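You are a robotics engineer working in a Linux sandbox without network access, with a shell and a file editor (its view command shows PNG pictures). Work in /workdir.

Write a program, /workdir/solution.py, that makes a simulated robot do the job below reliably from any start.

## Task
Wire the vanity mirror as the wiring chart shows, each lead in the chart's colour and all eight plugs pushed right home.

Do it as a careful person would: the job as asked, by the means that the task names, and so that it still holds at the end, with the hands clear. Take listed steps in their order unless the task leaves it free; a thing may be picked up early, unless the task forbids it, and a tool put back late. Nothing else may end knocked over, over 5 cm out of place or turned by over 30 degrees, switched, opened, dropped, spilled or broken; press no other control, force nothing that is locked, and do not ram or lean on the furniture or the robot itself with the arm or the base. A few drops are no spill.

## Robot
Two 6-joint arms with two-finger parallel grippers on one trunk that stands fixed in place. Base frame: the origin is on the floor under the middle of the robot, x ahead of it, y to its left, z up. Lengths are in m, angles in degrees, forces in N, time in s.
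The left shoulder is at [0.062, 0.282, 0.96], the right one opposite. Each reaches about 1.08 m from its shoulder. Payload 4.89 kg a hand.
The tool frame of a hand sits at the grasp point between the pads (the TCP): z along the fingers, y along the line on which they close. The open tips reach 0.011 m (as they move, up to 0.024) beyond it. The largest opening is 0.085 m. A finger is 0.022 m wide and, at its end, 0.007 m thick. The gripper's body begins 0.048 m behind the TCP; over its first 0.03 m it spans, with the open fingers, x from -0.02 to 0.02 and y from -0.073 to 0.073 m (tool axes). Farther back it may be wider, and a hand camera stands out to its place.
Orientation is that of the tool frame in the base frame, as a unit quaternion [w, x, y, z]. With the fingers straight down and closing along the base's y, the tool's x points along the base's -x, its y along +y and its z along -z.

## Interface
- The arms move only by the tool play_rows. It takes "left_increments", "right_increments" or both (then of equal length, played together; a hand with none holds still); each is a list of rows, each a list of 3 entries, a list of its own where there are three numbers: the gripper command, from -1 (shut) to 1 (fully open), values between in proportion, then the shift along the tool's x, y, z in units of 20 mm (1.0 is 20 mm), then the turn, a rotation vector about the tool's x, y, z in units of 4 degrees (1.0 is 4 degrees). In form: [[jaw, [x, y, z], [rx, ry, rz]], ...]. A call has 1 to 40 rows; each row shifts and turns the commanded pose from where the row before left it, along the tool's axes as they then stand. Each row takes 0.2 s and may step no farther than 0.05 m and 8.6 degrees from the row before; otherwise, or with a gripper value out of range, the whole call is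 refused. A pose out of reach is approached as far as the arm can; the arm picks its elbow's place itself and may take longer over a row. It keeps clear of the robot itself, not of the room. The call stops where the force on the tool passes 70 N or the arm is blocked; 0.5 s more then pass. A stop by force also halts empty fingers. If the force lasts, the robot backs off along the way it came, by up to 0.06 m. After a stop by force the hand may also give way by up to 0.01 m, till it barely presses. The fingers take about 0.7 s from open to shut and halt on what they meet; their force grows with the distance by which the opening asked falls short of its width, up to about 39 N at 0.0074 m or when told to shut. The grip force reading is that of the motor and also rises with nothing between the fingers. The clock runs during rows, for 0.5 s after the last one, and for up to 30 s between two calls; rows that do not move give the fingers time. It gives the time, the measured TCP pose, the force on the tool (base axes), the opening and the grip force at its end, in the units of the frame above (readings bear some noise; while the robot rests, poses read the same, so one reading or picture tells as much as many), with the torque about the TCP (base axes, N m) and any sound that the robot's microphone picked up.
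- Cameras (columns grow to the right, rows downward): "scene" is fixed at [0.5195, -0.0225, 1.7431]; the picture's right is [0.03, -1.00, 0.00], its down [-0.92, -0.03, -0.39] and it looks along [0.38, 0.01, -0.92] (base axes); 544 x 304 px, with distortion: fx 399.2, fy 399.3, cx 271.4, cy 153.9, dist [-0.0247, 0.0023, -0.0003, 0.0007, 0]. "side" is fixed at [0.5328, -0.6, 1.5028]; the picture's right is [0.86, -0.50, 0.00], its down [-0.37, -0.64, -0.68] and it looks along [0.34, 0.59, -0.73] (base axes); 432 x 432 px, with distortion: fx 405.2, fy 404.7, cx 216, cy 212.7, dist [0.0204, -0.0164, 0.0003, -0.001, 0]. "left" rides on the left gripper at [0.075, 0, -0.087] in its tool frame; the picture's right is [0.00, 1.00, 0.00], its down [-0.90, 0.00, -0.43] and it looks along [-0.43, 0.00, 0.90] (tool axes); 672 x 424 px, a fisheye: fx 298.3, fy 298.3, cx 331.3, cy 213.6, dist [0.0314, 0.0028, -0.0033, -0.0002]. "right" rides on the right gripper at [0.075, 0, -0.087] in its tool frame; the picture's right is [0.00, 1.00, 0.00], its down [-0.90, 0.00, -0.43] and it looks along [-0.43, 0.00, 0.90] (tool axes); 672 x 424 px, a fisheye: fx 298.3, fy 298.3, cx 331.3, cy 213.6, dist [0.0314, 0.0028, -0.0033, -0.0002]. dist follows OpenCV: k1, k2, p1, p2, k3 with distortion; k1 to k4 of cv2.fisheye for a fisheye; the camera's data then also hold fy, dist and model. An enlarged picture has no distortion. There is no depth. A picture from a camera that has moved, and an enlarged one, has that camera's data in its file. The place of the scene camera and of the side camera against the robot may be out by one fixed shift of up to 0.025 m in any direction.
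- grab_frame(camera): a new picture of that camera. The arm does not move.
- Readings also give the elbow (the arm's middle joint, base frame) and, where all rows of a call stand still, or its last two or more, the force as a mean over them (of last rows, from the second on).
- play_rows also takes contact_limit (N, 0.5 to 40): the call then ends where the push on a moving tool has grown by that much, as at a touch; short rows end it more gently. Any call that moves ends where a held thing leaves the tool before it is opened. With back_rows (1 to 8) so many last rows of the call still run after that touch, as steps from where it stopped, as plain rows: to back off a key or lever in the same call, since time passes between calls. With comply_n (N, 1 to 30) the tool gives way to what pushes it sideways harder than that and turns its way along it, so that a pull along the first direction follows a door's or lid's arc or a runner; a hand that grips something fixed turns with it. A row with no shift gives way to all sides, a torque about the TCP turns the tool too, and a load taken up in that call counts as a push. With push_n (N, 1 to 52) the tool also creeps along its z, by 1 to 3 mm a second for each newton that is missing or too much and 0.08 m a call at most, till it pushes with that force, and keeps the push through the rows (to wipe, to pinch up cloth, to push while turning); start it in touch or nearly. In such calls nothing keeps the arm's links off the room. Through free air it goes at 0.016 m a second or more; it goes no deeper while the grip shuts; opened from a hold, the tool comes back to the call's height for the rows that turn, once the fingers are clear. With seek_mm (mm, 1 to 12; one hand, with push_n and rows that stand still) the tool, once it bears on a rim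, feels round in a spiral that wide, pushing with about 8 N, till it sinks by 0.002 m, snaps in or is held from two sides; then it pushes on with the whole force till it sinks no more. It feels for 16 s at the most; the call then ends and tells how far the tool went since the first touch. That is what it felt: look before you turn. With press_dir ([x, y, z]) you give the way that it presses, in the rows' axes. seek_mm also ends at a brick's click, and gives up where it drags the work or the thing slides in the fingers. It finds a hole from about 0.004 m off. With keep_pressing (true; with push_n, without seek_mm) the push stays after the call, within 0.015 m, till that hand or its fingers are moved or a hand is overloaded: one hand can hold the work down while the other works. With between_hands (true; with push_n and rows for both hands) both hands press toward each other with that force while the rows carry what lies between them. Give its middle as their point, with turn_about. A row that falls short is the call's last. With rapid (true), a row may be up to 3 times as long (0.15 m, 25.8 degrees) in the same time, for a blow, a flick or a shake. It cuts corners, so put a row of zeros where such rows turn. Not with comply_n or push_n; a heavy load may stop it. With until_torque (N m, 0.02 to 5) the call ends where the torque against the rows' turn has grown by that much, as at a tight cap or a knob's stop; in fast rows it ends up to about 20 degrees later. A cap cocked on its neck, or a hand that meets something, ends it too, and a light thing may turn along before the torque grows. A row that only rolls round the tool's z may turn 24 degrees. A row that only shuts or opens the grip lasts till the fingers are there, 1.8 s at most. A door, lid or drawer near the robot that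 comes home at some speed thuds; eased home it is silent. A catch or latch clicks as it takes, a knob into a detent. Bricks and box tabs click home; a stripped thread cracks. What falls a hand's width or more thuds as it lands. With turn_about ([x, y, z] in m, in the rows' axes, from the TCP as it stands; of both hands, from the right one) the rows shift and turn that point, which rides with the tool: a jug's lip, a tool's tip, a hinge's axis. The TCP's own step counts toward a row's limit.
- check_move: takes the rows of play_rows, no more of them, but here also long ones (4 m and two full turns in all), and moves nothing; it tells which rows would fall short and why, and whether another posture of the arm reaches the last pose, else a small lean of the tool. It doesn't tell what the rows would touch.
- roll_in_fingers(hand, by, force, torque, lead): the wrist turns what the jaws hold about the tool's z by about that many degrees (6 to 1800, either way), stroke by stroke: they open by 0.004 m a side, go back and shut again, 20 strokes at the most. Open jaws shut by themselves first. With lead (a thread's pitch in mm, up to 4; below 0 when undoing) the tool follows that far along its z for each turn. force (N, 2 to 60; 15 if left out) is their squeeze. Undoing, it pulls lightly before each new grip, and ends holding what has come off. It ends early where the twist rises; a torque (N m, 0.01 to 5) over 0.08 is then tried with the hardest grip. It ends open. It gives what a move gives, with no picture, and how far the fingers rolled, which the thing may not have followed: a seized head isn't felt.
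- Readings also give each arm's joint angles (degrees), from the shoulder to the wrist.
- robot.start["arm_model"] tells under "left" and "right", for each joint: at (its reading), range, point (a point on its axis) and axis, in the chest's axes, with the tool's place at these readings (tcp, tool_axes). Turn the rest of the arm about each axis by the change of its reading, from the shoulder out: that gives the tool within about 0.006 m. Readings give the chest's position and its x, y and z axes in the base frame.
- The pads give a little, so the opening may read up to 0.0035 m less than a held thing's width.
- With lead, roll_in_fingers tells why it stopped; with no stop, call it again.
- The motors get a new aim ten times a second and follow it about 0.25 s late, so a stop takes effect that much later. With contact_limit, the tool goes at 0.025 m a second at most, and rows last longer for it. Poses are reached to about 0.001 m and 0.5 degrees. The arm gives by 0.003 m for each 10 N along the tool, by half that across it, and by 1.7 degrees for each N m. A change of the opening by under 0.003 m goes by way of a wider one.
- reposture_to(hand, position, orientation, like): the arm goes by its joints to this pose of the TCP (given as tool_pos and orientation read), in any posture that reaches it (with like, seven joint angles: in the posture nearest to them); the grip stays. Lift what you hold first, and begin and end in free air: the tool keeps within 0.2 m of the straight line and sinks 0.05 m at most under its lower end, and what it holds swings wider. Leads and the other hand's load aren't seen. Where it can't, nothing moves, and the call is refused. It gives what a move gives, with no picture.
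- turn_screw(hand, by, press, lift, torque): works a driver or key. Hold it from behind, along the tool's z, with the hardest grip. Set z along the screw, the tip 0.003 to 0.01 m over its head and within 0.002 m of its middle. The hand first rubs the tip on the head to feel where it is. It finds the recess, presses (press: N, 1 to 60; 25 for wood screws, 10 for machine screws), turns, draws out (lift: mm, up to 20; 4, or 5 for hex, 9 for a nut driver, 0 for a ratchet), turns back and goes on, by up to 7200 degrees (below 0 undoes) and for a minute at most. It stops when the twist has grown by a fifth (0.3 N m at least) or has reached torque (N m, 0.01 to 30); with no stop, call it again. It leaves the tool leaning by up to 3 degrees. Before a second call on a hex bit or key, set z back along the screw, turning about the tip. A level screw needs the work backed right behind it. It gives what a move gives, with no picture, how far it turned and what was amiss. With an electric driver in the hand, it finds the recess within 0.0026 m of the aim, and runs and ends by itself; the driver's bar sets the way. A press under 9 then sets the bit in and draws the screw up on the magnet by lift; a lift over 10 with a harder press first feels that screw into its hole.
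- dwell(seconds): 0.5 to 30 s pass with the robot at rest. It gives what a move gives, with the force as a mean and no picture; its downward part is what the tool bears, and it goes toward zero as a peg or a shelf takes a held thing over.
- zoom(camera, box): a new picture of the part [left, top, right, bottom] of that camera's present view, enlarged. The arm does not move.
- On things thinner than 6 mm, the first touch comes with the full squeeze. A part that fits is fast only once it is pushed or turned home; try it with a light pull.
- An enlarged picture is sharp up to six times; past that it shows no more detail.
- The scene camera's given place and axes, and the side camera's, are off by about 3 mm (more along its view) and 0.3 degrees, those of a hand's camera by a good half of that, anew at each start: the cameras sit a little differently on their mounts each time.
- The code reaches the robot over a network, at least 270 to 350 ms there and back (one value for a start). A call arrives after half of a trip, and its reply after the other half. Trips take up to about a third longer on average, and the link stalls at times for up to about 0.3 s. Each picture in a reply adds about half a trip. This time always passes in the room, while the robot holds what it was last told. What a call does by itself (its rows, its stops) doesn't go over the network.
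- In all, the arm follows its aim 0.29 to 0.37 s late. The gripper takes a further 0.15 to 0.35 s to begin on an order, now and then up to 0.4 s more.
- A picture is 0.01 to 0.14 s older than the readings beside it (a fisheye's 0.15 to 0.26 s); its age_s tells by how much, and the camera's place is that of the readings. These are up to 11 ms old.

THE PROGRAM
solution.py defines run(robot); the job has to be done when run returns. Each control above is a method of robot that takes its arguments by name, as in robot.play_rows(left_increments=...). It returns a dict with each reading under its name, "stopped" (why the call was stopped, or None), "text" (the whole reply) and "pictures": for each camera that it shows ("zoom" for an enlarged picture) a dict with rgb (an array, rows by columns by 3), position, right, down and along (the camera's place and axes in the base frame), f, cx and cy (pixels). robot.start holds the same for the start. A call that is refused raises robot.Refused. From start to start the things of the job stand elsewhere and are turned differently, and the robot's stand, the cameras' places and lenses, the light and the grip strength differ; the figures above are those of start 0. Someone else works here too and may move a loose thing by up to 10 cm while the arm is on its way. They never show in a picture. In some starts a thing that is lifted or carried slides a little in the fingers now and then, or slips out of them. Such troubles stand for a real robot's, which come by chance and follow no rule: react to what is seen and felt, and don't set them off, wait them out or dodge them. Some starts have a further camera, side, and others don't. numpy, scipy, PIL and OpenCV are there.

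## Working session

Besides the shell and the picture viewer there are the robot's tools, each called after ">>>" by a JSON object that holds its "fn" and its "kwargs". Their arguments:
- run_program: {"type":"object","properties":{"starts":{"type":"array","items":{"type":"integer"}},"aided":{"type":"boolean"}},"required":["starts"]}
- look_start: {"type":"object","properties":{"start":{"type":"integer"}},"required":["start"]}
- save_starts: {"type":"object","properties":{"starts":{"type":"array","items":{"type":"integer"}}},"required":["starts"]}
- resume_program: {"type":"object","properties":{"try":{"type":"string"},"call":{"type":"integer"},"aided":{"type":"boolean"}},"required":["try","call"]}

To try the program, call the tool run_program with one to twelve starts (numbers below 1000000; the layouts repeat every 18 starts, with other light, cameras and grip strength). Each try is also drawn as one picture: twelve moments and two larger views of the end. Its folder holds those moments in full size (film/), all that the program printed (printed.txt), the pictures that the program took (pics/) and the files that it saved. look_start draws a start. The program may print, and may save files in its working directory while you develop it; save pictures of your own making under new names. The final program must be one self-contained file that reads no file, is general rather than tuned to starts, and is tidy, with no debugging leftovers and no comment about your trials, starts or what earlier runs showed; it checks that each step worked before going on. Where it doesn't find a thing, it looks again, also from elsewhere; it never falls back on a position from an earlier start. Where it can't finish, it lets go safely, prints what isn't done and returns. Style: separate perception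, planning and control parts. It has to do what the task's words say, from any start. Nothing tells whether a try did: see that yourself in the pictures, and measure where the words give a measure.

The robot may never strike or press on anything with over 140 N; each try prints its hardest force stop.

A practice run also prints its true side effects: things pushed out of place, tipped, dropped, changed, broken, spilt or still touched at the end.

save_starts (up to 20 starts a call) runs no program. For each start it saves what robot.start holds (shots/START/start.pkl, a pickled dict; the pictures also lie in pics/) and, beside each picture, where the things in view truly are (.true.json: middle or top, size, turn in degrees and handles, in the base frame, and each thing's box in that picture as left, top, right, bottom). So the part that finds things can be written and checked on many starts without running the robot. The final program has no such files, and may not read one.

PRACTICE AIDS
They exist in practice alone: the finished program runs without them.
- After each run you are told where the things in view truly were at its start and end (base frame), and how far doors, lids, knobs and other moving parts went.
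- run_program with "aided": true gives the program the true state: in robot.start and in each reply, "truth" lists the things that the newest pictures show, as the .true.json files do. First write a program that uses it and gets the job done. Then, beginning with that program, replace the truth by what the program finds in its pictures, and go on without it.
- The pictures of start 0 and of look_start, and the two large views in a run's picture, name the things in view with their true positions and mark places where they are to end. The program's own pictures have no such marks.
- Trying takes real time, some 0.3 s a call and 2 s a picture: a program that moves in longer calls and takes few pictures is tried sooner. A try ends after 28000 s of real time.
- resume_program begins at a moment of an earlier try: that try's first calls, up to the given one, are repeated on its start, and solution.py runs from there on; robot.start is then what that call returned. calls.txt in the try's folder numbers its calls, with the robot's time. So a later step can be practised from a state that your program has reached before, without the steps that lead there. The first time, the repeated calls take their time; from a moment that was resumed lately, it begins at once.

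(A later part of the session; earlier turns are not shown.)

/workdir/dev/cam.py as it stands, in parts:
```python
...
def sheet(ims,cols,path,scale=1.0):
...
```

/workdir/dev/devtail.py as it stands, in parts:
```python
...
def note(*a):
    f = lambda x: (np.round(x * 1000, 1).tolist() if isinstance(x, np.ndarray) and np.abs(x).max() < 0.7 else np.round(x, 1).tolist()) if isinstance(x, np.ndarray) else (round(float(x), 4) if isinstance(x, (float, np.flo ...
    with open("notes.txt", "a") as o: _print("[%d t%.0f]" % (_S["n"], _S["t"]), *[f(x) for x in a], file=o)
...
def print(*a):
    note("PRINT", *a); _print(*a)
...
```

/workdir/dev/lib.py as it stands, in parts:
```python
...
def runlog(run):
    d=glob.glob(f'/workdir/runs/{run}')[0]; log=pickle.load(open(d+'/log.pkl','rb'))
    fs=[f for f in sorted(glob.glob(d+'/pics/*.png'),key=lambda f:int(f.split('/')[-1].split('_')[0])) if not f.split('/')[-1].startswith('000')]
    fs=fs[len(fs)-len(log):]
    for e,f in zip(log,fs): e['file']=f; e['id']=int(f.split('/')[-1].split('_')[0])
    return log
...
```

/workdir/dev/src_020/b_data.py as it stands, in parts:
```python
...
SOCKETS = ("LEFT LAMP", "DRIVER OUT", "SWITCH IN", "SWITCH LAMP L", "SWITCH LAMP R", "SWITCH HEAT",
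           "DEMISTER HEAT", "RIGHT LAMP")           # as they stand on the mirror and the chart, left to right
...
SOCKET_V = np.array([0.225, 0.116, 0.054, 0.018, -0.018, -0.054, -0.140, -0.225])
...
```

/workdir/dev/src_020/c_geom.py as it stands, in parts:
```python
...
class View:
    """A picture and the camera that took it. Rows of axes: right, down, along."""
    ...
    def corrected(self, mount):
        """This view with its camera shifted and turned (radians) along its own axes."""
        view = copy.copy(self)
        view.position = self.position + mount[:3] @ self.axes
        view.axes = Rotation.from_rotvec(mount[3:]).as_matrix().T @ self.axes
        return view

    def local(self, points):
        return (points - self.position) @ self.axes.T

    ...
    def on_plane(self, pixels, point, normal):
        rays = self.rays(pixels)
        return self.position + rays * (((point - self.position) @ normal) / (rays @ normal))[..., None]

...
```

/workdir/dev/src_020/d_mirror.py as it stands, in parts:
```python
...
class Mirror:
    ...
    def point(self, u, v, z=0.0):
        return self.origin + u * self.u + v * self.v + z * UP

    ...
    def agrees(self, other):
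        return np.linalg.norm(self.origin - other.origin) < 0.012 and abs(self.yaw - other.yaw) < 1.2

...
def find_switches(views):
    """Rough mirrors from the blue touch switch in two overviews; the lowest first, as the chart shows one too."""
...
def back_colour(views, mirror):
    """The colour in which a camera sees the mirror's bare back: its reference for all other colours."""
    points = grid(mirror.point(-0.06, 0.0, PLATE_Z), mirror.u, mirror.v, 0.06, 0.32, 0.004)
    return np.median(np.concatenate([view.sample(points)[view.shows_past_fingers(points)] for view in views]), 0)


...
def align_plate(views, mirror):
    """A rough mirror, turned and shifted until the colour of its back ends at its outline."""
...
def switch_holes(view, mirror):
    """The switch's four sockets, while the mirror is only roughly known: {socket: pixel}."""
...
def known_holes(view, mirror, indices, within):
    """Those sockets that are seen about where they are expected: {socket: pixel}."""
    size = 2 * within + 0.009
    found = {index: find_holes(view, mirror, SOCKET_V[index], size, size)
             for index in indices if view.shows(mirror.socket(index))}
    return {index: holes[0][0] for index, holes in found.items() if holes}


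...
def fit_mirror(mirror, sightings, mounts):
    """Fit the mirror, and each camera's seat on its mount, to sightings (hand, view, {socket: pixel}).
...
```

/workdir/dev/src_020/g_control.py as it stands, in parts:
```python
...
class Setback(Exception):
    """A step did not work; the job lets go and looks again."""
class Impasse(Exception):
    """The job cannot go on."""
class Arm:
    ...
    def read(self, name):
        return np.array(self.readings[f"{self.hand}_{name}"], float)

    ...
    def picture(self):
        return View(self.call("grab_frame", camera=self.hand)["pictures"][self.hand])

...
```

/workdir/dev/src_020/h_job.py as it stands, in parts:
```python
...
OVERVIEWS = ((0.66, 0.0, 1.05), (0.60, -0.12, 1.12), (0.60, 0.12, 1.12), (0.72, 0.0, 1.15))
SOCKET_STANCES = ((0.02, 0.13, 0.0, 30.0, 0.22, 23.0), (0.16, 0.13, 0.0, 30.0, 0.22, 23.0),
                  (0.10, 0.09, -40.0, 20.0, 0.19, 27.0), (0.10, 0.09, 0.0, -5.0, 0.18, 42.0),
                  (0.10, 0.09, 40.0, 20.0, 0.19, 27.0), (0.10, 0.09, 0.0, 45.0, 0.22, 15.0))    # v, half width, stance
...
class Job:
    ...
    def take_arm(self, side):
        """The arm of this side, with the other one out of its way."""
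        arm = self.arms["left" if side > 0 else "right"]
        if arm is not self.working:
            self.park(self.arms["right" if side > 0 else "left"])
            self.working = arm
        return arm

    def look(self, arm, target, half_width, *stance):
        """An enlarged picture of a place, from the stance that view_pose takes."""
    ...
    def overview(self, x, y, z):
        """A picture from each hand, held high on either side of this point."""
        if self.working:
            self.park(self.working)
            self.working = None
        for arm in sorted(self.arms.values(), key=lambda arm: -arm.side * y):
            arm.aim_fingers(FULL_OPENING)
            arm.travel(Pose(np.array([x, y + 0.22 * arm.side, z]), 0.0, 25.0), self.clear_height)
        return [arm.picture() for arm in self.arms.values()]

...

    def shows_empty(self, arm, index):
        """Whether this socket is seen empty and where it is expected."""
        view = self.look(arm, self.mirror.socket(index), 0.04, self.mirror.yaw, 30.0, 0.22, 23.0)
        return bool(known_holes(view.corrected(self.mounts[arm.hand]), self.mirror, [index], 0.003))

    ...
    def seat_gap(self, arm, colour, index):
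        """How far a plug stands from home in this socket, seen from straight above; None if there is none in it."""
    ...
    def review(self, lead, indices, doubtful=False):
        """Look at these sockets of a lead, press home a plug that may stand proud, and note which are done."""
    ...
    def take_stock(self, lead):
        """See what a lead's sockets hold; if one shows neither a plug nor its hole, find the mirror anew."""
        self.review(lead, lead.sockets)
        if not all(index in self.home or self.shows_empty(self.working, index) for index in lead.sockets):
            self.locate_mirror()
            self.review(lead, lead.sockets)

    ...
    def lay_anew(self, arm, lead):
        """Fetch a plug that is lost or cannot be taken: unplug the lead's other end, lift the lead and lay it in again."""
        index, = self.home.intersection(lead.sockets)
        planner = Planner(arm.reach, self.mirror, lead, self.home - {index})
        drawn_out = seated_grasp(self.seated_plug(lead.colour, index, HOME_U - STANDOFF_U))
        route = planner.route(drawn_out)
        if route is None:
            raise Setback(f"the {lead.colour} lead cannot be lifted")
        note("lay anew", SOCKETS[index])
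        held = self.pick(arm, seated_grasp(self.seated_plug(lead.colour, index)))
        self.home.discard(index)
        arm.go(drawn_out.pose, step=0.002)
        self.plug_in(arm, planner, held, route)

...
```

>>> {"fn": "run_program", "kwargs": {"starts": [40,66,67,68,69,70,71,75], "aided": true}}

```text
start 40: the program ran to its end; ended at 1216 s after 513 calls; force stops 0; side effects: none; picture: runs/021_start40/film.png
truly, at the start (base frame, m): black lead middle [0.85, 0.383, 0.746]; black plug middle [0.71, 0.38, 0.749], turned -89.0 degrees; black plug middle [0.991, 0.386, 0.749], turned -89.0 degrees; white lead middle [0.868, 0.28, 0.746]; white plug middle [0.693, 0.295, 0.749], turned -95.0 degrees; white plug middle [1.043, 0.266, 0.749], turned -95.0 degrees; red lead middle [0.859, -0.337, 0.746]; red plug middle [0.727, -0.387, 0.749], turned -67.0 degrees; red plug middle [0.992, -0.288, 0.749], turned -70.0 degrees; white lead middle [0.871, -0.324, 0.75]; white plug middle [0.695, -0.322, 0.749], turned 91.0 degrees; white plug middle [1.047, -0.334, 0.749], turned 83.0 degrees
truly, at the end (base frame, m): black lead middle [0.732, 0.049, 0.768]; black plug middle [0.808, 0.093, 0.774], turned -90.0 degrees; black plug middle [0.807, 0.029, 0.774], turned -85.0 degrees; white lead middle [0.779, 0.125, 0.767]; white plug middle [0.808, -0.005, 0.774], turned 90.0 degrees; white plug middle [0.867, 0.266, 0.751], turned -42.0 degrees; red lead middle [0.732, -0.111, 0.765]; red plug middle [0.807, -0.077, 0.774], turned 90.0 degrees; red plug middle [0.807, -0.163, 0.774], turned -90.0 degrees; white lead middle [0.87, -0.292, 0.747]; white plug middle [0.694, -0.303, 0.749], turned -82.0 degrees; white plug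 middle [1.042, -0.315, 0.749], turned -102.0 degrees
SWITCH IN to DRIVER OUT: the fingers do not hold a plug
SWITCH IN to DRIVER OUT: the fingers do not hold a plug
SWITCH LAMP L to LEFT LAMP: the fingers do not hold a plug
Giving up: the mirror was not found
Not plugged in: LEFT LAMP, SWITCH LAMP L, SWITCH LAMP R, RIGHT LAMP

start 66: the program ran to its end; ended at 1263 s after 499 calls; force stops 0; side effects: none; picture: runs/021_start66/film.png
truly, at the start (base frame, m): black lead middle [0.851, 0.218, 0.746]; black plug middle [0.71, 0.217, 0.749], turned -90.0 degrees; black plug middle [0.992, 0.217, 0.749], turned -90.0 degrees; white lead middle [0.819, 0.146, 0.746]; white plug middle [0.644, 0.132, 0.749], turned -85.0 degrees; white plug middle [0.994, 0.159, 0.749], turned -86.0 degrees; red lead middle [0.785, -0.513, 0.746]; red plug middle [0.647, -0.54, 0.749], turned -79.0 degrees; red plug middle [0.924, -0.486, 0.749], turned -79.0 degrees; white lead middle [0.83, -0.47, 0.746]; white plug middle [0.654, -0.483, 0.749], turned -86.0 degrees; white plug middle [1.005, -0.457, 0.749], turned -86.0 degrees
truly, at the end (base frame, m): black lead middle [0.683, -0.07, 0.764]; black plug middle [0.76, -0.11, 0.774], turned 90.0 degrees; black plug middle [0.761, -0.048, 0.774], turned -91.0 degrees; white lead middle [0.682, -0.03, 0.766]; white plug middle [0.759, -0.146, 0.774], turned 89.0 degrees; white plug middle [0.762, 0.061, 0.774], turned -91.0 degrees; red lead middle [0.683, -0.251, 0.764]; red plug middle [0.758, -0.218, 0.774], turned 89.0 degrees; red plug middle [0.757, -0.304, 0.773], turned -91.0 degrees; white lead middle [0.677, -0.282, 0.764]; white plug middle [0.759, -0.182, 0.774], turned 90.0 degrees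; white plug middle [0.757, -0.389, 0.773], turned -90.0 degrees
SWITCH IN to DRIVER OUT: the fingers do not hold a plug
SWITCH HEAT to DEMISTER HEAT: the fingers do not hold a plug
SWITCH HEAT to DEMISTER HEAT: the fingers do not hold a plug
All eight plugs are home.

start 67: the program ran to its end; ended at 2019 s after 776 calls; force stops 0; side effects: none; picture: runs/021_start67/film.png
truly, at the start (base frame, m): black lead middle [0.838, 0.322, 0.746]; black plug middle [0.698, 0.316, 0.749], turned -88.0 degrees; black plug middle [0.979, 0.327, 0.749], turned -88.0 degrees; white lead middle [0.814, 0.276, 0.746]; white plug middle [0.639, 0.275, 0.749], turned -90.0 degrees; white plug middle [0.99, 0.277, 0.749], turned -90.0 degrees; red lead middle [0.82, -0.416, 0.746]; red plug middle [0.681, -0.439, 0.749], turned -81.0 degrees; red plug middle [0.959, -0.393, 0.749], turned -81.0 degrees; white lead middle [0.822, -0.354, 0.746]; white plug middle [0.646, -0.356, 0.749], turned -89.0 degrees; white plug middle [0.998, -0.353, 0.749], turned -90.0 degrees; vanity mirror back middle [0.81, -0.046, 0.77], turned -92.0 degrees
truly, at the end (base frame, m): black lead middle [0.719, 0.023, 0.768]; black plug middle [0.746, 0.073, 0.774], turned 87.0 degrees; black plug middle [0.744, 0.011, 0.774], turned -92.0 degrees; white lead middle [0.668, 0.091, 0.764]; white plug middle [0.743, -0.025, 0.774], turned 88.0 degrees; white plug middle [0.749, 0.181, 0.774], turned -92.0 degrees; red lead middle [0.665, -0.129, 0.765]; red plug middle [0.741, -0.097, 0.774], turned 88.0 degrees; red plug middle [0.738, -0.183, 0.774], turned -92.0 degrees; white lead middle [0.658, -0.16, 0.767]; white plug middle [0.742, -0.061, 0.774], turned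 88.0 degrees; white plug middle [0.736, -0.268, 0.774], turned -92.0 degrees
SWITCH IN to DRIVER OUT: the fingers do not hold a plug
SWITCH IN to DRIVER OUT: the fingers do not hold a plug
SWITCH IN to DRIVER OUT: the socket SWITCH IN is not seen
SWITCH IN to DRIVER OUT: the black plug is not where it was seen
SWITCH IN to DRIVER OUT: the black plug is not where it was seen
SWITCH IN to DRIVER OUT: the fingers do not hold a plug
SWITCH IN to DRIVER OUT: the fingers do not hold a plug
SWITCH HEAT to DEMISTER HEAT: the fingers do not hold a plug
SWITCH LAMP L to LEFT LAMP: the plug is not home in SWITCH LAMP L
All eight plugs are home.

start 68: the program ran to its end; ended at 998 s after 395 calls; force stops 0; side effects: none; picture: runs/021_start68/film.png
truly, at the start (base frame, m): black lead middle [0.837, 0.283, 0.746]; black plug middle [0.697, 0.294, 0.749], turned -94.0 degrees; black plug middle [0.977, 0.272, 0.749], turned -94.0 degrees; white lead middle [0.825, 0.22, 0.746]; white plug middle [0.649, 0.221, 0.749], turned -90.0 degrees; white plug middle [1.001, 0.219, 0.749], turned -90.0 degrees; red lead middle [0.794, -0.475, 0.746]; red plug middle [0.654, -0.466, 0.749], turned -94.0 degrees; red plug middle [0.935, -0.485, 0.749], turned -94.0 degrees; white lead middle [0.82, -0.425, 0.746]; white plug middle [0.645, -0.436, 0.749], turned -87.0 degrees; white plug middle [0.996, -0.415, 0.749], turned -87.0 degrees
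truly, at the end (base frame, m): black lead middle [0.675, 0.006, 0.768]; black plug middle [0.753, -0.022, 0.774], turned 91.0 degrees; black plug middle [0.753, 0.04, 0.774], turned -93.0 degrees; white lead middle [0.657, 0.057, 0.768]; white plug middle [0.753, -0.058, 0.774], turned 89.0 degrees; white plug middle [0.694, 0.193, 0.752], turned -42.0 degrees; red lead middle [0.676, -0.163, 0.766]; red plug middle [0.752, -0.13, 0.774], turned 89.0 degrees; red plug middle [0.752, -0.216, 0.774], turned -90.0 degrees; white lead middle [0.82, -0.424, 0.746]; white plug middle [0.645, -0.436, 0.749], turned -87.0 degrees; white plug middle [0.996, -0.415, 0.749], turned -87.0 degrees
SWITCH LAMP L to LEFT LAMP: the socket LEFT LAMP is not seen
Giving up: the mirror was not found
Not plugged in: LEFT LAMP, SWITCH LAMP L, SWITCH LAMP R, RIGHT LAMP

start 69: the program ran to its end; ended at 1390 s after 560 calls; force stops 0; side effects: none; picture: runs/021_start69/film.png
truly, at the start (base frame, m): black lead middle [0.947, 0.338, 0.746]; black plug middle [0.807, 0.345, 0.749], turned -93.0 degrees; black plug middle [1.088, 0.331, 0.749], turned -93.0 degrees; white lead middle [0.917, 0.288, 0.746]; white plug middle [0.746, 0.331, 0.749], turned -104.0 degrees; white plug middle [1.087, 0.245, 0.749], turned -104.0 degrees; red lead middle [0.944, -0.414, 0.746]; red plug middle [0.804, -0.421, 0.749], turned -87.0 degrees; red plug middle [1.085, -0.407, 0.749], turned -87.0 degrees; white lead middle [0.918, -0.387, 0.746]; white plug middle [0.743, -0.404, 0.749], turned -85.0 degrees; white plug middle [1.093, -0.371, 0.749], turned -85.0 degrees
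truly, at the end (base frame, m): black lead middle [0.764, 0.04, 0.766]; black plug middle [0.841, 0.006, 0.774], turned 90.0 degrees; black plug middle [0.842, 0.069, 0.774], turned -92.0 degrees; white lead middle [0.766, 0.089, 0.767]; white plug middle [0.84, -0.029, 0.774], turned 89.0 degrees; white plug middle [0.845, 0.178, 0.774], turned -91.0 degrees; red lead middle [0.762, -0.134, 0.768]; red plug middle [0.839, -0.101, 0.774], turned 89.0 degrees; red plug middle [0.836, -0.187, 0.774], turned -91.0 degrees; white lead middle [0.757, -0.165, 0.764]; white plug middle [0.839, -0.065, 0.774], turned 89.0 degrees; white plug middle [0.835, -0.272, 0.774], turned -91.0 degrees
SWITCH IN to DRIVER OUT: the fingers do not hold a plug
SWITCH LAMP L to LEFT LAMP: the fingers do not hold a plug
SWITCH LAMP R to RIGHT LAMP: the fingers do not hold a plug
All eight plugs are home.

start 70: the program ran to its end; ended at 1317 s after 502 calls; force stops 0; side effects: none; picture: runs/021_start70/film.png
truly, at the start (base frame, m): black lead middle [0.844, 0.419, 0.746]; black plug middle [0.704, 0.432, 0.749], turned -96.0 degrees; black plug middle [0.985, 0.405, 0.749], turned -96.0 degrees; white lead middle [0.815, 0.354, 0.746]; white plug middle [0.639, 0.345, 0.749], turned -87.0 degrees; white plug middle [0.99, 0.363, 0.749], turned -87.0 degrees; red lead middle [0.846, -0.296, 0.746]; red plug middle [0.706, -0.298, 0.749], turned -89.0 degrees; red plug middle [0.987, -0.295, 0.749], turned -89.0 degrees; white lead middle [0.83, -0.254, 0.746]; white plug middle [0.654, -0.257, 0.749], turned -89.0 degrees; white plug middle [1.005, -0.252, 0.749], turned -89.0 degrees; vanity mirror back middle [0.81, 0.032, 0.77], turned -90.0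 degrees
truly, at the end (base frame, m): black lead middle [0.68, 0.115, 0.773]; black plug middle [0.743, 0.086, 0.774], turned 90.0 degrees; black plug middle [0.743, 0.148, 0.775], turned 84.0 degrees; white lead middle [0.667, 0.167, 0.77]; white plug middle [0.743, 0.05, 0.774], turned 90.0 degrees; white plug middle [0.743, 0.257, 0.774], turned -91.0 degrees; red lead middle [0.676, -0.044, 0.772]; red plug middle [0.743, -0.108, 0.774], turned 91.0 degrees; red plug middle [0.743, -0.022, 0.774], turned -91.0 degrees; white lead middle [0.662, -0.091, 0.767]; white plug middle [0.743, 0.014, 0.774], turned 90.0 degrees; white plug middle [0.742, -0.193, 0.774], turned -90.0 degrees
SWITCH IN to DRIVER OUT: the fingers do not hold a plug
SWITCH IN to DRIVER OUT: the fingers do not hold a plug
SWITCH HEAT to DEMISTER HEAT: the fingers do not hold a plug
SWITCH HEAT to DEMISTER HEAT: the fingers do not hold a plug
All eight plugs are home.

start 71: the program ran to its end; ended at 1675 s after 676 calls; force stops 0; side effects: none; picture: runs/021_start71/film.png
truly, at the start (base frame, m): black lead middle [0.827, 0.287, 0.746]; black plug middle [0.686, 0.281, 0.749], turned -87.0 degrees; black plug middle [0.967, 0.294, 0.749], turned -87.0 degrees; white lead middle [0.82, 0.205, 0.746]; white plug middle [0.644, 0.205, 0.749], turned -90.0 degrees; white plug middle [0.996, 0.205, 0.749], turned -90.0 degrees; red lead middle [0.8, -0.477, 0.747]; red plug middle [0.664, -0.443, 0.749], turned -108.0 degrees; red plug middle [0.941, -0.486, 0.749], turned -87.0 degrees; white lead middle [0.834, -0.444, 0.746]; white plug middle [0.663, -0.484, 0.749], turned -78.0 degrees; white plug middle [1.006, -0.407, 0.749], turned -78.0 degrees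; vanity mirror back middle [0.81, -0.084, 0.77], turned -90.0 degrees
truly, at the end (base frame, m): black lead middle [0.67, -0.013, 0.769]; black plug middle [0.743, -0.03, 0.774], turned 91.0 degrees; black plug middle [0.743, 0.032, 0.774], turned 91.0 degrees; white lead middle [0.667, 0.052, 0.772]; white plug middle [0.744, 0.141, 0.774], turned 90.0 degrees; white plug middle [0.743, -0.066, 0.774], turned -90.0 degrees; red lead middle [0.667, -0.171, 0.765]; red plug middle [0.742, -0.138, 0.774], turned 89.0 degrees; red plug middle [0.742, -0.224, 0.774], turned -90.0 degrees; white lead middle [0.661, -0.204, 0.766]; white plug middle [0.743, -0.102, 0.774], turned 90.0 degrees; white plug middle [0.742, -0.309, 0.773], turned -89.0 degrees
SWITCH IN to DRIVER OUT: the plug did not go into DRIVER OUT
SWITCH IN to DRIVER OUT: the fingers do not hold a plug
SWITCH LAMP L to LEFT LAMP: no white plug can be found and taken
SWITCH LAMP L to LEFT LAMP: the fingers do not hold a plug
SWITCH LAMP L to LEFT LAMP: the fingers do not hold a plug
SWITCH LAMP R to RIGHT LAMP: the fingers do not hold a plug
All eight plugs are home.

start 75: the program ran to its end; ended at 1450 s after 579 calls; force stops 0; side effects: none; picture: runs/021_start75/film.png
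truly, at the start (base frame, m): black lead middle [0.746, 0.368, 0.75]; black plug middle [0.63, 0.32, 0.749], turned 90.0 degrees; black plug middle [0.783, 0.485, 0.746], turned 180.0 degrees; white lead middle [0.819, 0.275, 0.746]; white plug middle [0.644, 0.256, 0.749], turned -84.0 degrees; white plug middle [0.994, 0.295, 0.749], turned -84.0 degrees; red lead middle [0.8, -0.331, 0.755]; red plug middle [0.68, -0.399, 0.749], turned -68.0 degrees; red plug middle [0.894, -0.227, 0.763], turned -28.0 degrees; white lead middle [0.824, -0.385, 0.746]; white plug middle [0.651, -0.351, 0.749], turned -102.0 degrees; white plug middle [0.995, -0.424, 0.749], turned -104.0 degrees; vanity mirror back middle [0.824, -0.045, 0.77], turned -90.0 degrees
truly, at the end (base frame, m): black lead middle [0.68, 0.034, 0.767]; black plug middle [0.756, 0.009, 0.773], turned -91.0 degrees; black plug middle [0.757, 0.071, 0.774], turned 91.0 degrees; white lead middle [0.68, 0.088, 0.768]; white plug middle [0.757, -0.027, 0.774], turned 90.0 degrees; white plug middle [0.757, 0.18, 0.774], turned -90.0 degrees; red lead middle [0.682, -0.131, 0.765]; red plug middle [0.757, -0.185, 0.774], turned 90.0 degrees; red plug middle [0.757, -0.099, 0.774], turned -90.0 degrees; white lead middle [0.676, -0.164, 0.765]; white plug middle [0.757, -0.063, 0.774], turned 90.0 degrees; white plug middle [0.757, -0.27, 0.774], turned -90.0 degrees
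SWITCH IN to DRIVER OUT: the fingers do not hold a plug
SWITCH HEAT to DEMISTER HEAT: the fingers do not hold a plug
SWITCH HEAT to DEMISTER HEAT: the fingers do not hold a plug
SWITCH LAMP L to LEFT LAMP: the fingers do not hold a plug
All eight plugs are home.
```

```bash
cd /workdir; for s in 40 68; do echo "== $s"; grep -v spot runs/021_start$s/notes.txt | tail -22 | cut -c1-130; done; cd dev; python - <<'E'
from lib import *
raw=lambda e: View(dict(e['pic'],rgb=cv2.imread(e['file'])[...,::-1].copy()))
ims=[]
for run in ('021_start40','021_start68'):
    log=runlog(run); true=Mirror(*[e for e in log if 'survey' in e['by']][0]['mirror'])
    es=[e for e in log if 'picture' in e['by']]
    for a,b in zip(es[::2],es[1::2]):
        vs=[raw(a),raw(b)]; ms=find_switches(vs)
        if not ms: print(run,a['n'],'none'); continue
        m=align_plate(vs,ms[0])
        print(run,a['n'],len(ms),np.round(true.local(ms[0].origin)*1000),round(ms[0].yaw-true.yaw,1),'->',np.round(true.local(m.origin)*1000),round(m.yaw-true.yaw,1))
E
```

```text
== 40
[299 t751] seat DEMISTER HEAT -0.0002 0.0004 0.8962
[309 t778] measured [-126.3, 330.3, -25.3] 171.5627 1.518 0 0.7202
[309 t778] plan relay SWITCH LAMP L -8.4373 4.482 0.021
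[319 t802] picked 0.0117 0.0001 30.7
[335 t842] measured [-47.0, 190.6, -11.4] -92.2365 -0.4356 0 0.636
[335 t842] plan direct SWITCH LAMP L -92.2365 5.5644 0.021
[346 t866] picked 0.0113 -0.0004 30.6
[355 t892] in hand [-0.6, -1.0, -0.6] 0.8317 False
[355 t892] socket [0.0, 0.1, -0.2]
[360 t906] pushed 15.0 -0.0003 snap 0.0115
[364 t913] seat SWITCH LAMP L -0.0004 0.0004 0.5673
[364 t913] FAULT mirror [-18.2, 31.1, 0.0]
[372 t934] measured [70.2, 258.0, -23.2] 43.1041 -13.0442 0 0.771
[372 t934] FAULT skew -0.0006 -0.8021 0.0002
[372 t934] lay anew SWITCH LAMP L
[378 t952] picked 0.0078 0.0001 31.1
[378 t952] PRINT SWITCH LAMP L to LEFT LAMP: the fingers do not hold a plug
[383 t960] seat SWITCH LAMP L -0.0062 0.003 0.0799
[385 t964] seat LEFT LAMP 0.0029 0.0004 0.0903
[511 t1210] PRINT Giving up: the mirror was not found
[513 t1216] PRINT Not plugged in: LEFT LAMP, SWITCH LAMP L, SWITCH LAMP R, RIGHT LAMP
[513 t1216] END 1449.4003 180.3269
== 68
[191 t513] in hand [0.3, 0.8, 0.4] 0.7971 False
[191 t513] socket [0.0, 0.1, 0.1]
[194 t524] pushed 15.0 0.0024 snap 0.0121
[198 t530] seat DEMISTER HEAT 0.0001 -0.0003 0.8994
[207 t557] measured [-116.5, 296.7, -25.3] -179.4202 -0.6349 0 0.7849
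[207 t557] plan direct SWITCH LAMP L -175.4202 5.3651 0.0226
[217 t582] picked 0.0121 -0.0003 38.7
[227 t617] in hand [0.1, -0.3, 0.1] 0.8394 False
[227 t617] socket [0.0, 0.1, -0.1]
[230 t628] pushed 15.0 0.001 snap 0.0121
[234 t634] seat SWITCH LAMP L 0.0008 -0.0001 0.6753
[234 t634] FAULT mirror [-9.8, 8.8, 0.0]
[242 t658] measured [56.3, 284.6, -22.9] 37.5235 -11.6412 0 0.7764
[242 t658] plan direct LEFT LAMP 37.5235 -5.6412 0.021
[252 t684] picked 0.012 -0.0001 38.8
[259 t704] in hand [0.3, -0.3, 0.4] 0.7158 False
[260 t707] PRINT SWITCH LAMP L to LEFT LAMP: the socket LEFT LAMP is not seen
[265 t717] seat SWITCH LAMP L 0.0145 -0.0057 0.1089
[267 t721] seat LEFT LAMP -0.0415 -0.0014 0.2496
[393 t990] PRINT Giving up: the mirror was not found
[395 t998] PRINT Not plugged in: LEFT LAMP, SWITCH LAMP L, SWITCH LAMP R, RIGHT LAMP
[395 t998] END 1103.2422 117.214
021_start40 3 2 [ 1. -4. -1.] 1.0 -> [ 1. -2. -1.] 0.3
021_start40 391 2 [ 1. -4. -1.] 0.7 -> [ 1. -4. -1.] 0.3
021_start40 422 1 [ 3.  0. -4.] -2.7 -> [ 1. -4. -4.] 0.3
021_start40 453 1 [-0. -7.  0.] 4.0 -> [ 2. -1.  0.] 0.6
021_start40 484 2 [ 0. -4. -3.] 2.7 -> [ 2. -4. -3.] 0.3
021_start68 3 1 [-2. -2. -2.] 2.3 -> [-0.  2. -2.] 0.0
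021_start68 273 2 [-1. -0. -2.] -0.2 -> [-1.  2. -2.] -0.2
021_start68 304 2 [-1.  3. -4.] -4.7 -> [-1.  1. -4.] -0.3
021_start68 335 2 [-3. -2. -1.] 2.2 -> [-3.  4. -1.] -0.2
021_start68 366 2 [-2.  1. -1.] -0.7 -> [-4.  3. -1.] -0.1
```

```bash
cd /workdir/dev; cat > t17.py <<'E'
from lib import *
raw=lambda e: View(dict(e['pic'],rgb=cv2.imread(e['file'])[...,::-1].copy()))
run=sys.argv[1]; n0=int(sys.argv[2]); empty=eval(sys.argv[3])
log=runlog(run); true=Mirror(*[e for e in log if 'survey' in e['by']][0]['mirror'])
es=[e for e in log if e['n']>=n0][:14]
vs=[raw(e) for e in es[:2]]; mirror=align_plate(vs,find_switches(vs)[0]); mounts=es[0]['mounts']; sightings=[]; ims=[]
for k,e in enumerate(es[2:]):
    view=raw(e); seen=view.corrected(mounts[e['hand']])
    if k%6: holes=known_holes(seen,mirror,empty,0.005 if sightings else 0.012)
    else: holes=switch_holes(seen,mirror) or known_holes(seen,mirror,empty,0.012)
    t=view.corrected(es[0]['mounts'][e['hand']]); im=view.rgb.copy()
    for p in holes.values(): cv2.circle(im,(int(p[0]),int(p[1])),14,(0,255,0),2)
    ims.append(cv2.resize(im,(420,420)))
    err={i:np.round(true.local(t.on_plane(p,true.origin,true.u))[1:]*1000-[SOCKET_V[i]*1000,0],1).tolist() for i,p in holes.items()}
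    miss=None
    if holes:
        sightings.append((e['hand'],view,holes)); mirror,mounts,miss=fit_mirror(mirror,sightings,mounts)
    print(e['n'],e['hand'],err,miss and round(miss*1000,2),np.round(true.local(mirror.origin)*1000,1),round(mirror.yaw-true.yaw,2))
sheet(ims,4,'m0.png')
E
python t17.py 021_start40 391 "[0,3,4,7]"; python t17.py 021_start68 273 "[0,3,4,7]"
```

```text
395 right {4: [-0.1, -0.0]} 0.0 [ 1.  -2.3 -0.9] 0.31
397 right {7: [-0.3, -0.2]} 0.0 [-0.5 -2.3  0.3] -0.04
399 right {4: [-0.1, 0.2]} 0.01 [ 0.7 -0.8 -0.1] -0.04
401 right {} None [ 0.7 -0.8 -0.1] -0.04
403 right {4: [-0.0, 0.3]} 0.02 [ 0.4 -0.9 -0.9] -0.05
405 right {4: [-0.1, -0.1]} 0.02 [ 0.4 -0.9 -0.9] -0.04
408 left {4: [0.1, -0.2]} 0.02 [ 0.4 -0.9 -0.7] -0.04
410 left {0: [-0.1, 0.0]} 0.02 [ 0.4 -0.9 -0.7] -0.02
412 left {} None [ 0.4 -0.9 -0.7] -0.02
414 left {} None [ 0.4 -0.9 -0.7] -0.02
416 left {} None [ 0.4 -0.9 -0.7] -0.02
418 left {} None [ 0.4 -0.9 -0.7] -0.02
277 right {3: [-6.1, -15.4], 4: [-0.0, 0.4]} 0.01 [ 10.1  -2.1 -15.5] 35.13
279 right {} None [ 10.1  -2.1 -15.5] 35.13
281 right {} None [ 10.1  -2.1 -15.5] 35.13
283 right {} None [ 10.1  -2.1 -15.5] 35.13
285 right {} None [ 10.1  -2.1 -15.5] 35.13
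287 right {} None [ 10.1  -2.1 -15.5] 35.13
290 left {4: [0.4, -0.4]} 0.02 [  8.9   2.  -15. ] 35.31
292 left {} None [  8.9   2.  -15. ] 35.31
294 left {} None [  8.9   2.  -15. ] 35.31
296 left {} None [  8.9   2.  -15. ] 35.31
298 left {} None [  8.9   2.  -15. ] 35.31
300 left {3: [-1.9, -16.2]} 0.05 [  3.4  -0.7 -10.9] 35.68
```

View /workdir/dev/m0.png

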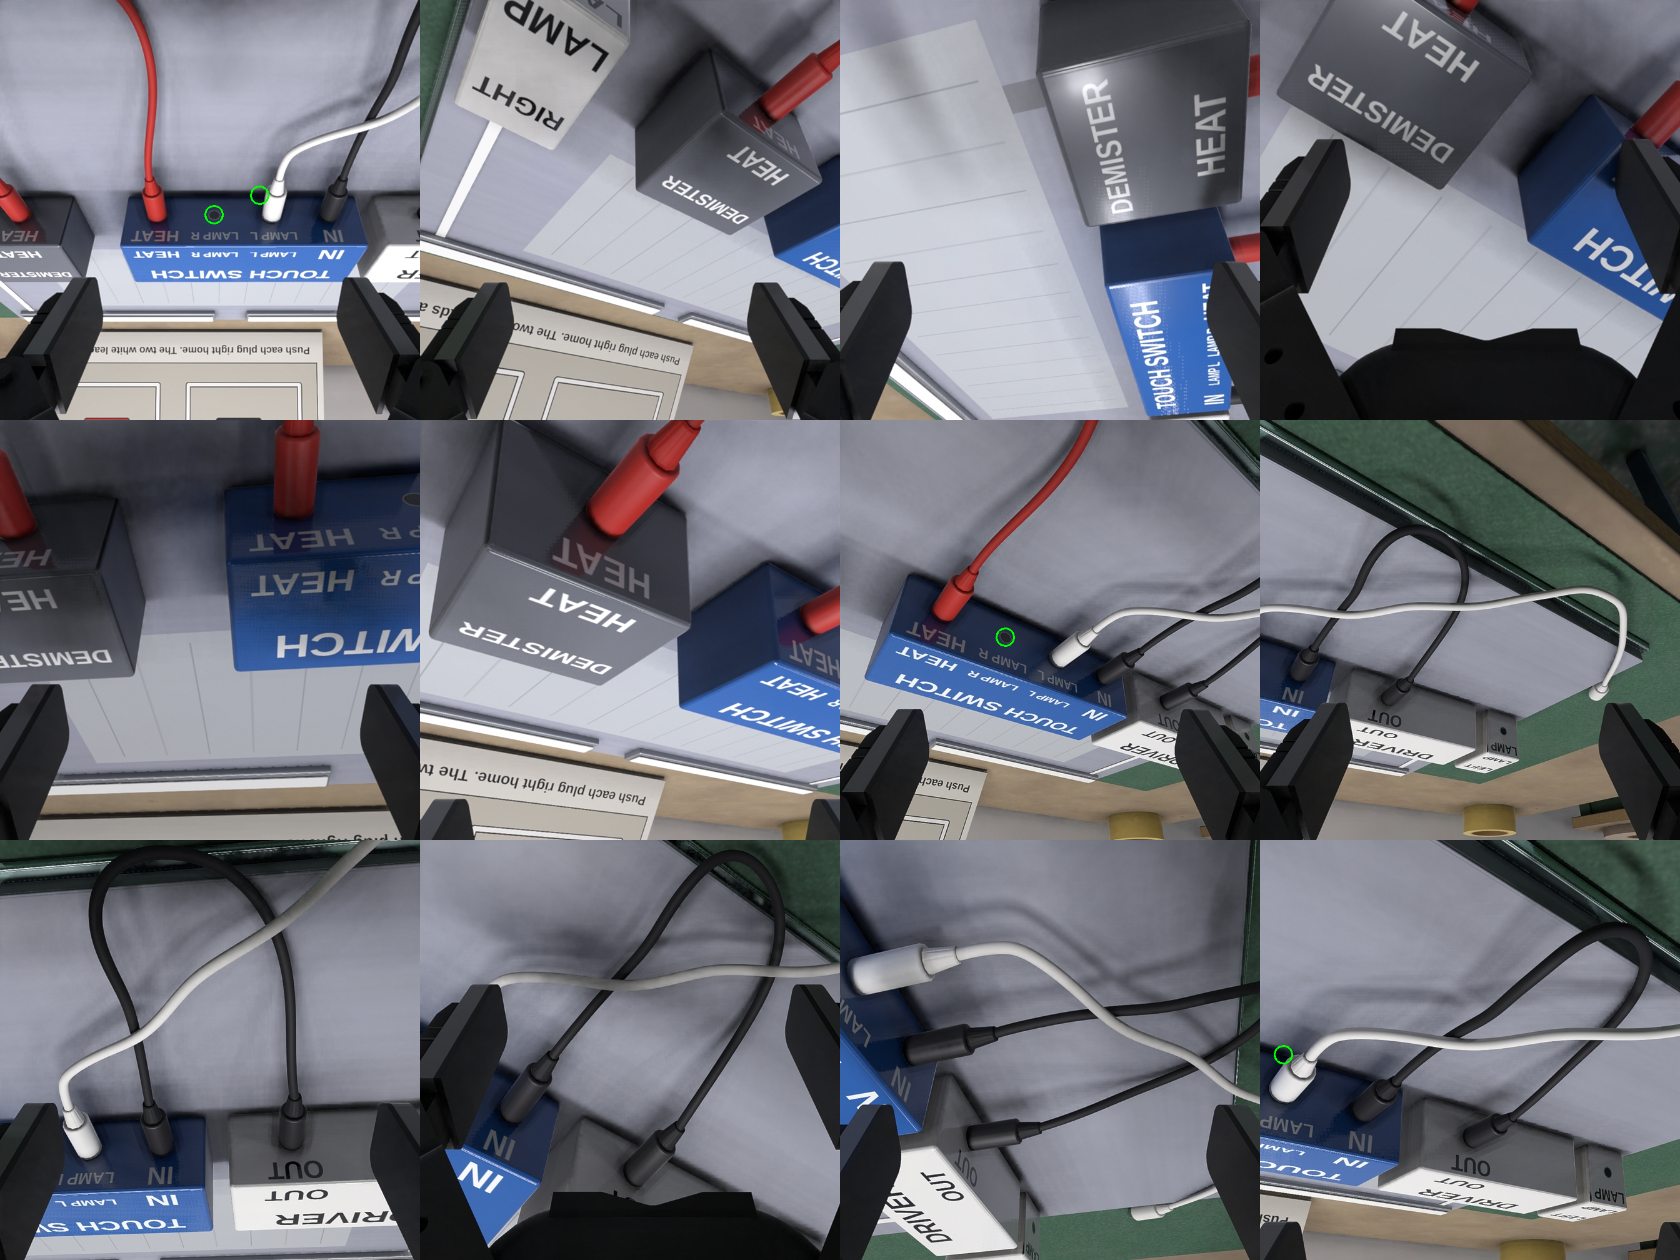

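```bash
cd /workdir/dev; cat > t18.py <<'E'
from lib import *
import os
raw=lambda e: View(dict(e['pic'],rgb=cv2.imread(e['file'])[...,::-1].copy()))
for d in sorted(glob.glob('/workdir/runs/019*')+glob.glob('/workdir/runs/02[01]*')):
    run=os.path.basename(d); log=runlog(run)
    e0=[e for e in log if 'survey' in e['by']][0]; true=Mirror(*e0['mirror'])
    es=[e for e in log if 'picture' in e['by']][:10]; out=[]
    for a,b in zip(es[::2],es[1::2]):
        vs=[raw(e).corrected(e0['mounts'][e['hand']]) for e in (a,b)]; ms=find_switches(vs)
        if not ms: out.append('none'); continue
        m=align_plate(vs,ms[0])
        out.append((np.round(true.local(m.origin)*1000).astype(int).tolist(),round(float(m.yaw-true.yaw),1)))
    print(run,*out)
E
python t18.py
```

```text
019_start38 ([-2, -2, -1], -0.1) ([-3, -1, 0], -0.0)
019_start40 ([-2, 1, 2], -0.1) ([-4, -1, 1], 0.1) ([-3, -1, 1], 0.0) ([-5, 2, 3], 0.1) ([0, -1, -1], 0.2)
019_start45 ([-2, 0, 1], -0.5)
019_start46 ([-2, 2, 0], -0.3) ([-3, 1, 0], -0.1)
019_start51 ([-9, -4, 3], -0.1) ([-7, -3, 4], -0.6)
019_start53 ([-5, 0, 0], -0.0)
020_start54 ([-1, -1, 0], 0.2)
020_start55 ([-2, -1, 0], 0.1)
020_start56 ([-2, -1, -1], -0.1)
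020_start57 ([-2, -2, 0], -0.0)
020_start58 ([-6, 1, 3], -0.1)
020_start59 ([-5, 3, 2], -0.2)
020_start60 ([-5, 2, 3], -0.2)
020_start61 ([-1, -2, 0], 0.1)
020_start62 ([-5, 0, 0], -0.2)
020_start63 ([-3, 0, 3], -0.4)
020_start64 ([-7, 3, 3], -0.8)
020_start65 ([-4, -1, 1], -0.1)
021_start40 ([-1, -1, 1], 0.1) ([-1, -2, 1], 0.1) ([-1, -2, -1], -0.0) ([-3, 0, 3], 0.3) ([0, -1, -1], -0.1)
021_start66 ([-3, 2, 1], -0.1)
021_start67 ([-5, 0, 2], -0.3) ([-5, 0, 2], -0.2)
021_start68 ([-1, -1, -1], 0.1) ([-2, -1, -1], 0.1) ([-2, -1, -2], 0.1) ([-3, 2, 0], -0.3) ([-5, 0, 0], 0.1)
021_start69 ([-5, 0, 1], 0.4)
021_start70 ([-4, -2, 1], 0.2)
021_start71 ([-3, 1, 1], 0.0) ([-4, 1, 1], 0.1)
021_start75 ([-3, 1, 7], -0.1) ([-3, -1, 3], 0.6)
```

```bash
cd /workdir/dev; sed -i 's/m=align_plate(vs,ms\[0\])/ms[0].origin[2]=true.origin[2]; m=align_plate(vs,ms[0])/' t18.py; python t18.py
```

```text
019_start38 ([-2, -2, 0], -0.1) ([-3, -1, 0], -0.0)
019_start40 ([0, -1, 0], 0.2) ([-2, -1, 0], 0.1) ([-3, -1, 0], 0.0) ([-2, 0, 0], 0.2) ([0, -1, 0], -0.1)
019_start45 ([-2, 0, 0], -0.5)
019_start46 ([-2, 0, 0], -0.3) ([-3, 1, 0], -0.1)
019_start51 ([-5, -4, 0], -0.2) ([-5, -2, 0], -0.6)
019_start53 ([-5, 0, 0], -0.0)
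020_start54 ([-1, -1, 0], 0.2)
020_start55 ([-2, -1, 0], 0.1)
020_start56 ([-2, -1, 0], 0.2)
020_start57 ([-2, -2, 0], -0.0)
020_start58 ([-4, 1, 0], 0.1)
020_start59 ([-3, 1, 0], 0.1)
020_start60 ([-3, 0, 0], -0.2)
020_start61 ([-1, -2, 0], 0.1)
020_start62 ([-5, 0, 0], -0.2)
020_start63 ([-1, 0, 0], -0.1)
020_start64 ([-4, 1, 0], -0.6)
020_start65 ([-4, -1, 0], -0.1)
021_start40 ([1, -1, 0], 0.1) ([-1, -2, 0], 0.1) ([-1, -2, 0], -0.0) ([-1, 0, 0], 0.6) ([0, -1, 0], -0.4)
021_start66 ([-1, 2, 0], -0.2)
021_start67 ([-3, 0, 0], -0.3) ([-3, 0, 0], -0.2)
021_start68 ([-3, -1, 0], -0.1) ([-2, -1, 0], -0.2) ([-5, -1, 0], 0.0) ([-3, 2, 0], -0.3) ([-5, 0, 0], 0.1)
021_start69 ([-3, 0, 0], 0.2)
021_start70 ([-4, -2, 0], 0.2)
021_start71 ([-3, 1, 0], 0.0) ([-4, 1, 0], 0.1)
021_start75 ([-1, -1, 0], 0.0) ([-1, -1, 0], 0.0)
```

```bash
cd /workdir; python - <<'E'
def sub(p,old,new):
    s=open(p).read(); assert s.count(old)==1,(p,old,s.count(old)); open(p,'w').write(s.replace(old,new))
s=open('src/h_job.py').read()
old=s[s.index('        return [arm.picture() for arm'):s.index('    def shows_empty')]
new='''        return [arm.picture().corrected(self.mounts[arm.hand]) for arm in self.arms.values()]

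    def locate_mirror(self):
        """Find the mirror, and with its empty sockets as marks, how each camera sits on its mount."""
        for place in OVERVIEWS:
            views = self.overview(*place)
            for switch in find_switches(views)[:1]:
                self.mirror = align_plate(views, switch)
                if self.measure_mirror(self.mirror, 16):
                    return
        raise Impasse("the mirror was not found")

    def relocate_mirror(self):
        """Find the mirror again, which may have slid; where no socket can be seen, its outline has to do."""
        for place in OVERVIEWS:
            views = self.overview(*place)
            for switch in find_switches(views)[:1]:
                rough = align_plate(views, Mirror(np.append(switch.origin[:2], self.mirror.origin[2]), switch.yaw))
                if not self.measure_mirror(rough, 1) and not rough.agrees(self.mirror):
                    self.mirror = rough
                return
        raise Impasse("the mirror is no longer seen")

    def measure_mirror(self, mirror, needed):
        """Refine a rough mirror with both cameras; adopt it if at least so many sightings of sockets agree."""
        sightings, mounts, references, miss = [], self.mounts, {}, 0.0
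        empty = [index for index in range(len(SOCKETS)) if index not in self.home]
        for side in (-1, 1):
            arm, views = self.take_arm(side), []
            for v, half_width, yaw, *stance in SOCKET_STANCES:
                view = self.look(arm, mirror.point(0.0, side * v), half_width, mirror.yaw + side * yaw, *stance)
                seen = view.corrected(mounts[arm.hand])
                row = {} if views or self.home else switch_holes(seen, mirror)
                holes = row or known_holes(seen, mirror, empty, 0.005 if sightings else 0.008)
                views.append(view)
                if holes:
                    fit = fit_mirror(mirror, sightings + [(arm.hand, view, holes)], mounts)
                    if row or fit[0].agrees(mirror):
                        sightings.append((arm.hand, view, holes))
                        mirror, mounts, miss = fit
            references[arm.hand] = back_colour(views[:2], mirror)
        note("mirror", sum(len(holes) for _, _, holes in sightings), miss, mirror.origin - self.mirror.origin, mirror.yaw - self.mirror.yaw)
        if sum(len(holes) for _, _, holes in sightings) < needed or miss > 0.0005:
            return False
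        self.mirror, self.mounts, self.references = mirror, mounts, references
        return True

'''
sub('src/h_job.py',old,new)
sub('src/h_job.py','''            self.locate_mirror()
            self.review(lead, lead.sockets)''','''            self.relocate_mirror()
            self.review(lead, lead.sockets)''')
sub('src/h_job.py','''        note("lay anew", SOCKETS[index])
''','''        if self.seat_gap(arm, lead.colour, index) is None:
            raise Setback(f"the plug in {SOCKETS[index]} is not seen")
        note("lay anew", SOCKETS[index])
''')
E
grep -v spot runs/021_start67/notes.txt | cut -c1-120 | head -90
```

```text
[38 t79] measured [-67.3, 358.8, -25.3] -177.16 -0.6567 0 0.642
[38 t79] plan direct SWITCH IN -169.16 5.3433 0.0242
[44 t96] picked 0.0115 0.0003 44.8
[48 t114] FAULT drop [-77.0, 147.4, 74.0] -91.7756
[52 t130] PRINT SWITCH IN to DRIVER OUT: the fingers do not hold a plug
[55 t136] seat SWITCH IN -0.0102 0.002 0.0422
[57 t139] seat DRIVER OUT -0.0152 0.0023 0.0932
[69 t165] measured [-89.0, 127.5, -11.4] -109.2747 -0.4462 0 0.6621
[69 t165] FAULT skew 0.0014 -4.9058 0.0008
[69 t165] plan direct SWITCH IN -109.2747 0.648 0.021
[80 t193] picked 0.012 -0.0003 44.5
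[82 t198] FAULT drop [-88.3, 130.6, 59.3] -109.1425
[86 t205] PRINT SWITCH IN to DRIVER OUT: the fingers do not hold a plug
[90 t214] seat SWITCH IN -0.0178 -0.0036 0.0837
[92 t217] seat DRIVER OUT -0.0229 -0.0052 0.076
[96 t223] FAULT mirror [-7.9, 26.3, 0.0]
[104 t246] measured [62.3, 324.9, -25.3] 43.6434 -0.7317 0 0.6485
[104 t246] plan direct SWITCH IN 43.6434 5.2683 0.021
[112 t268] picked 0.0117 0.0039 45.0
[119 t313] in hand [0.1, -0.4, 0.1] 0.7212 False
[120 t317] PRINT SWITCH IN to DRIVER OUT: the socket SWITCH IN is not seen
[125 t326] seat SWITCH IN -0.0232 0.0006 0.1958
[127 t329] seat DRIVER OUT -0.0062 -0.0079 0.016
[162 t400] seat SWITCH IN -0.0099 -0.0018 0.0427
[164 t403] seat DRIVER OUT -0.0176 0.0008 0.0791
[179 t440] measured [-66.5, 81.6, -8.7] 0.6807 -6.7762 0 0.6187
[179 t440] plan direct SWITCH IN 0.6807 -0.7762 0.021
[185 t459] picked 0.0119 0.0001 44.8
[195 t509] in hand [-0.3, -0.4, -0.3] 0.6437 False
[195 t509] socket [0.0, 0.1, 0.3]
[200 t522] pushed 15.0 0.0025  0.0116
[201 t526] pushed 19.0 0.0005 snap 0.0116
[205 t533] seat SWITCH IN 0.0011 0.0002 0.5458
[212 t556] measured [-8.7, 177.7, -11.4] 76.2536 0.1282 0 0.3691
[212 t556] PRINT SWITCH IN to DRIVER OUT: the black plug is not where it was seen
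[214 t566] seat SWITCH IN 0.0012 0.0002 0.5141
[216 t569] seat DRIVER OUT 0.0001 0.0044 0.0545
[225 t594] measured [-8.5, 177.6, -11.4] 76.2448 0.0389 0 0.3811
[225 t594] PRINT SWITCH IN to DRIVER OUT: the black plug is not where it was seen
[227 t605] seat SWITCH IN 0.001 0.0002 0.6046
[229 t608] seat DRIVER OUT -0.0046 0.0058 0.0699
[231 t611] lay anew SWITCH IN
[240 t629] picked 0.0118 -0.0004 45.1
[241 t633] HEARD pop
[244 t665] FAULT drop [-43.8, -28.8, 134.3] -91.6183
[248 t674] PRINT SWITCH IN to DRIVER OUT: the fingers do not hold a plug
[251 t681] seat SWITCH IN -0.0009 0.0057 0.0522
[253 t684] seat DRIVER OUT -0.0178 0.0008 0.0757
[285 t764] measured [-42.7, -54.0, -5.7] -56.8896 -41.8002 0 0.486
[285 t764] FAULT skew -0.0 3.9525 0.0004
[285 t764] plan direct SWITCH IN -56.8896 -12.8477 0.021
[293 t786] picked 0.0002 -0.0002 34.6
[293 t786] PRINT SWITCH IN to DRIVER OUT: the fingers do not hold a plug
[297 t795] seat SWITCH IN 0.0062 0.0028 0.0421
[299 t798] seat DRIVER OUT -0.0164 0.0019 0.0778
[333 t878] measured [-49.3, -58.4, -9.2] -65.7727 -13.6016 0 0.6776
[333 t878] plan direct SWITCH IN -65.7727 -7.6016 0.021
[341 t899] picked 0.012 0.0028 44.7
[351 t924] in hand [3.3, -0.0, 3.4] 0.7278 False
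[351 t924] socket [0.0, 0.1, 0.2]
[356 t938] pushed 15.0 0.0032  0.012
[357 t942] pushed 19.0 0.0013 snap 0.012
[361 t948] seat SWITCH IN 0.0007 0.0003 0.6264
[370 t970] measured [-59.2, -396.7, -25.3] -169.8533 1.4967 0 0.8534
[370 t970] plan relay SWITCH HEAT 10.1467 4.5033 0.021
[380 t994] picked 0.0126 -0.0 45.4
[393 t1032] measured [-45.8, -188.9, -11.4] 95.5833 -0.1786 0 0.83
[393 t1032] plan direct SWITCH HEAT 95.5833 5.8214 0.021
[403 t1056] picked 0.0119 -0.0002 44.8
[407 t1080] FAULT drop [-41.2, -30.6, 80.8] 15.2912
[411 t1088] PRINT SWITCH HEAT to DEMISTER HEAT: the fingers do not hold a plug
[415 t1094] seat SWITCH HEAT -0.0185 0.0155 0.095
[417 t1097] seat DEMISTER HEAT -0.022 0.0052 0.0737
[432 t1128] measured [-31.7, 0.2, -11.4] 29.3746 -0.6092 0 0.8441
[432 t1128] plan direct SWITCH HEAT 29.3746 5.3908 0.021
[440 t1149] picked 0.0119 -0.0004 44.8
[448 t1198] in hand [0.3, -0.3, 0.4] 0.8417 False
[448 t1198] socket [0.0, 0.1, 0.2]
[453 t1212] pushed 15.0 0.0001 snap 0.0119
[457 t1218] seat SWITCH HEAT 0.0003 0.0003 0.9015
[464 t1236] measured [-43.7, -215.4, -11.4] -35.6465 -0.4542 0 0.8314
[464 t1236] plan direct DEMISTER HEAT -35.6465 5.5458 0.021
[475 t1262] picked 0.0121 -0.0005 44.3
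[482 t1278] in hand [0.2, -0.4, 0.3] 0.8393 False
[482 t1278] socket [0.0, 0.0, 0.3]
[484 t1287] pushed 15.0 -0.0 snap 0.0121
[488 t1294] seat DEMISTER HEAT -0.0001 0.0002 0.8973
[498 t1320] measured [-126.9, 315.1, -25.3] -178.1948 -0.5906 0 0.7925
[498 t1320] FAULT skew 0.0025 -12.7893 0.0001
[498 t1320] plan direct SWITCH LAMP L -170.1948 -7.3799 0.0242
```

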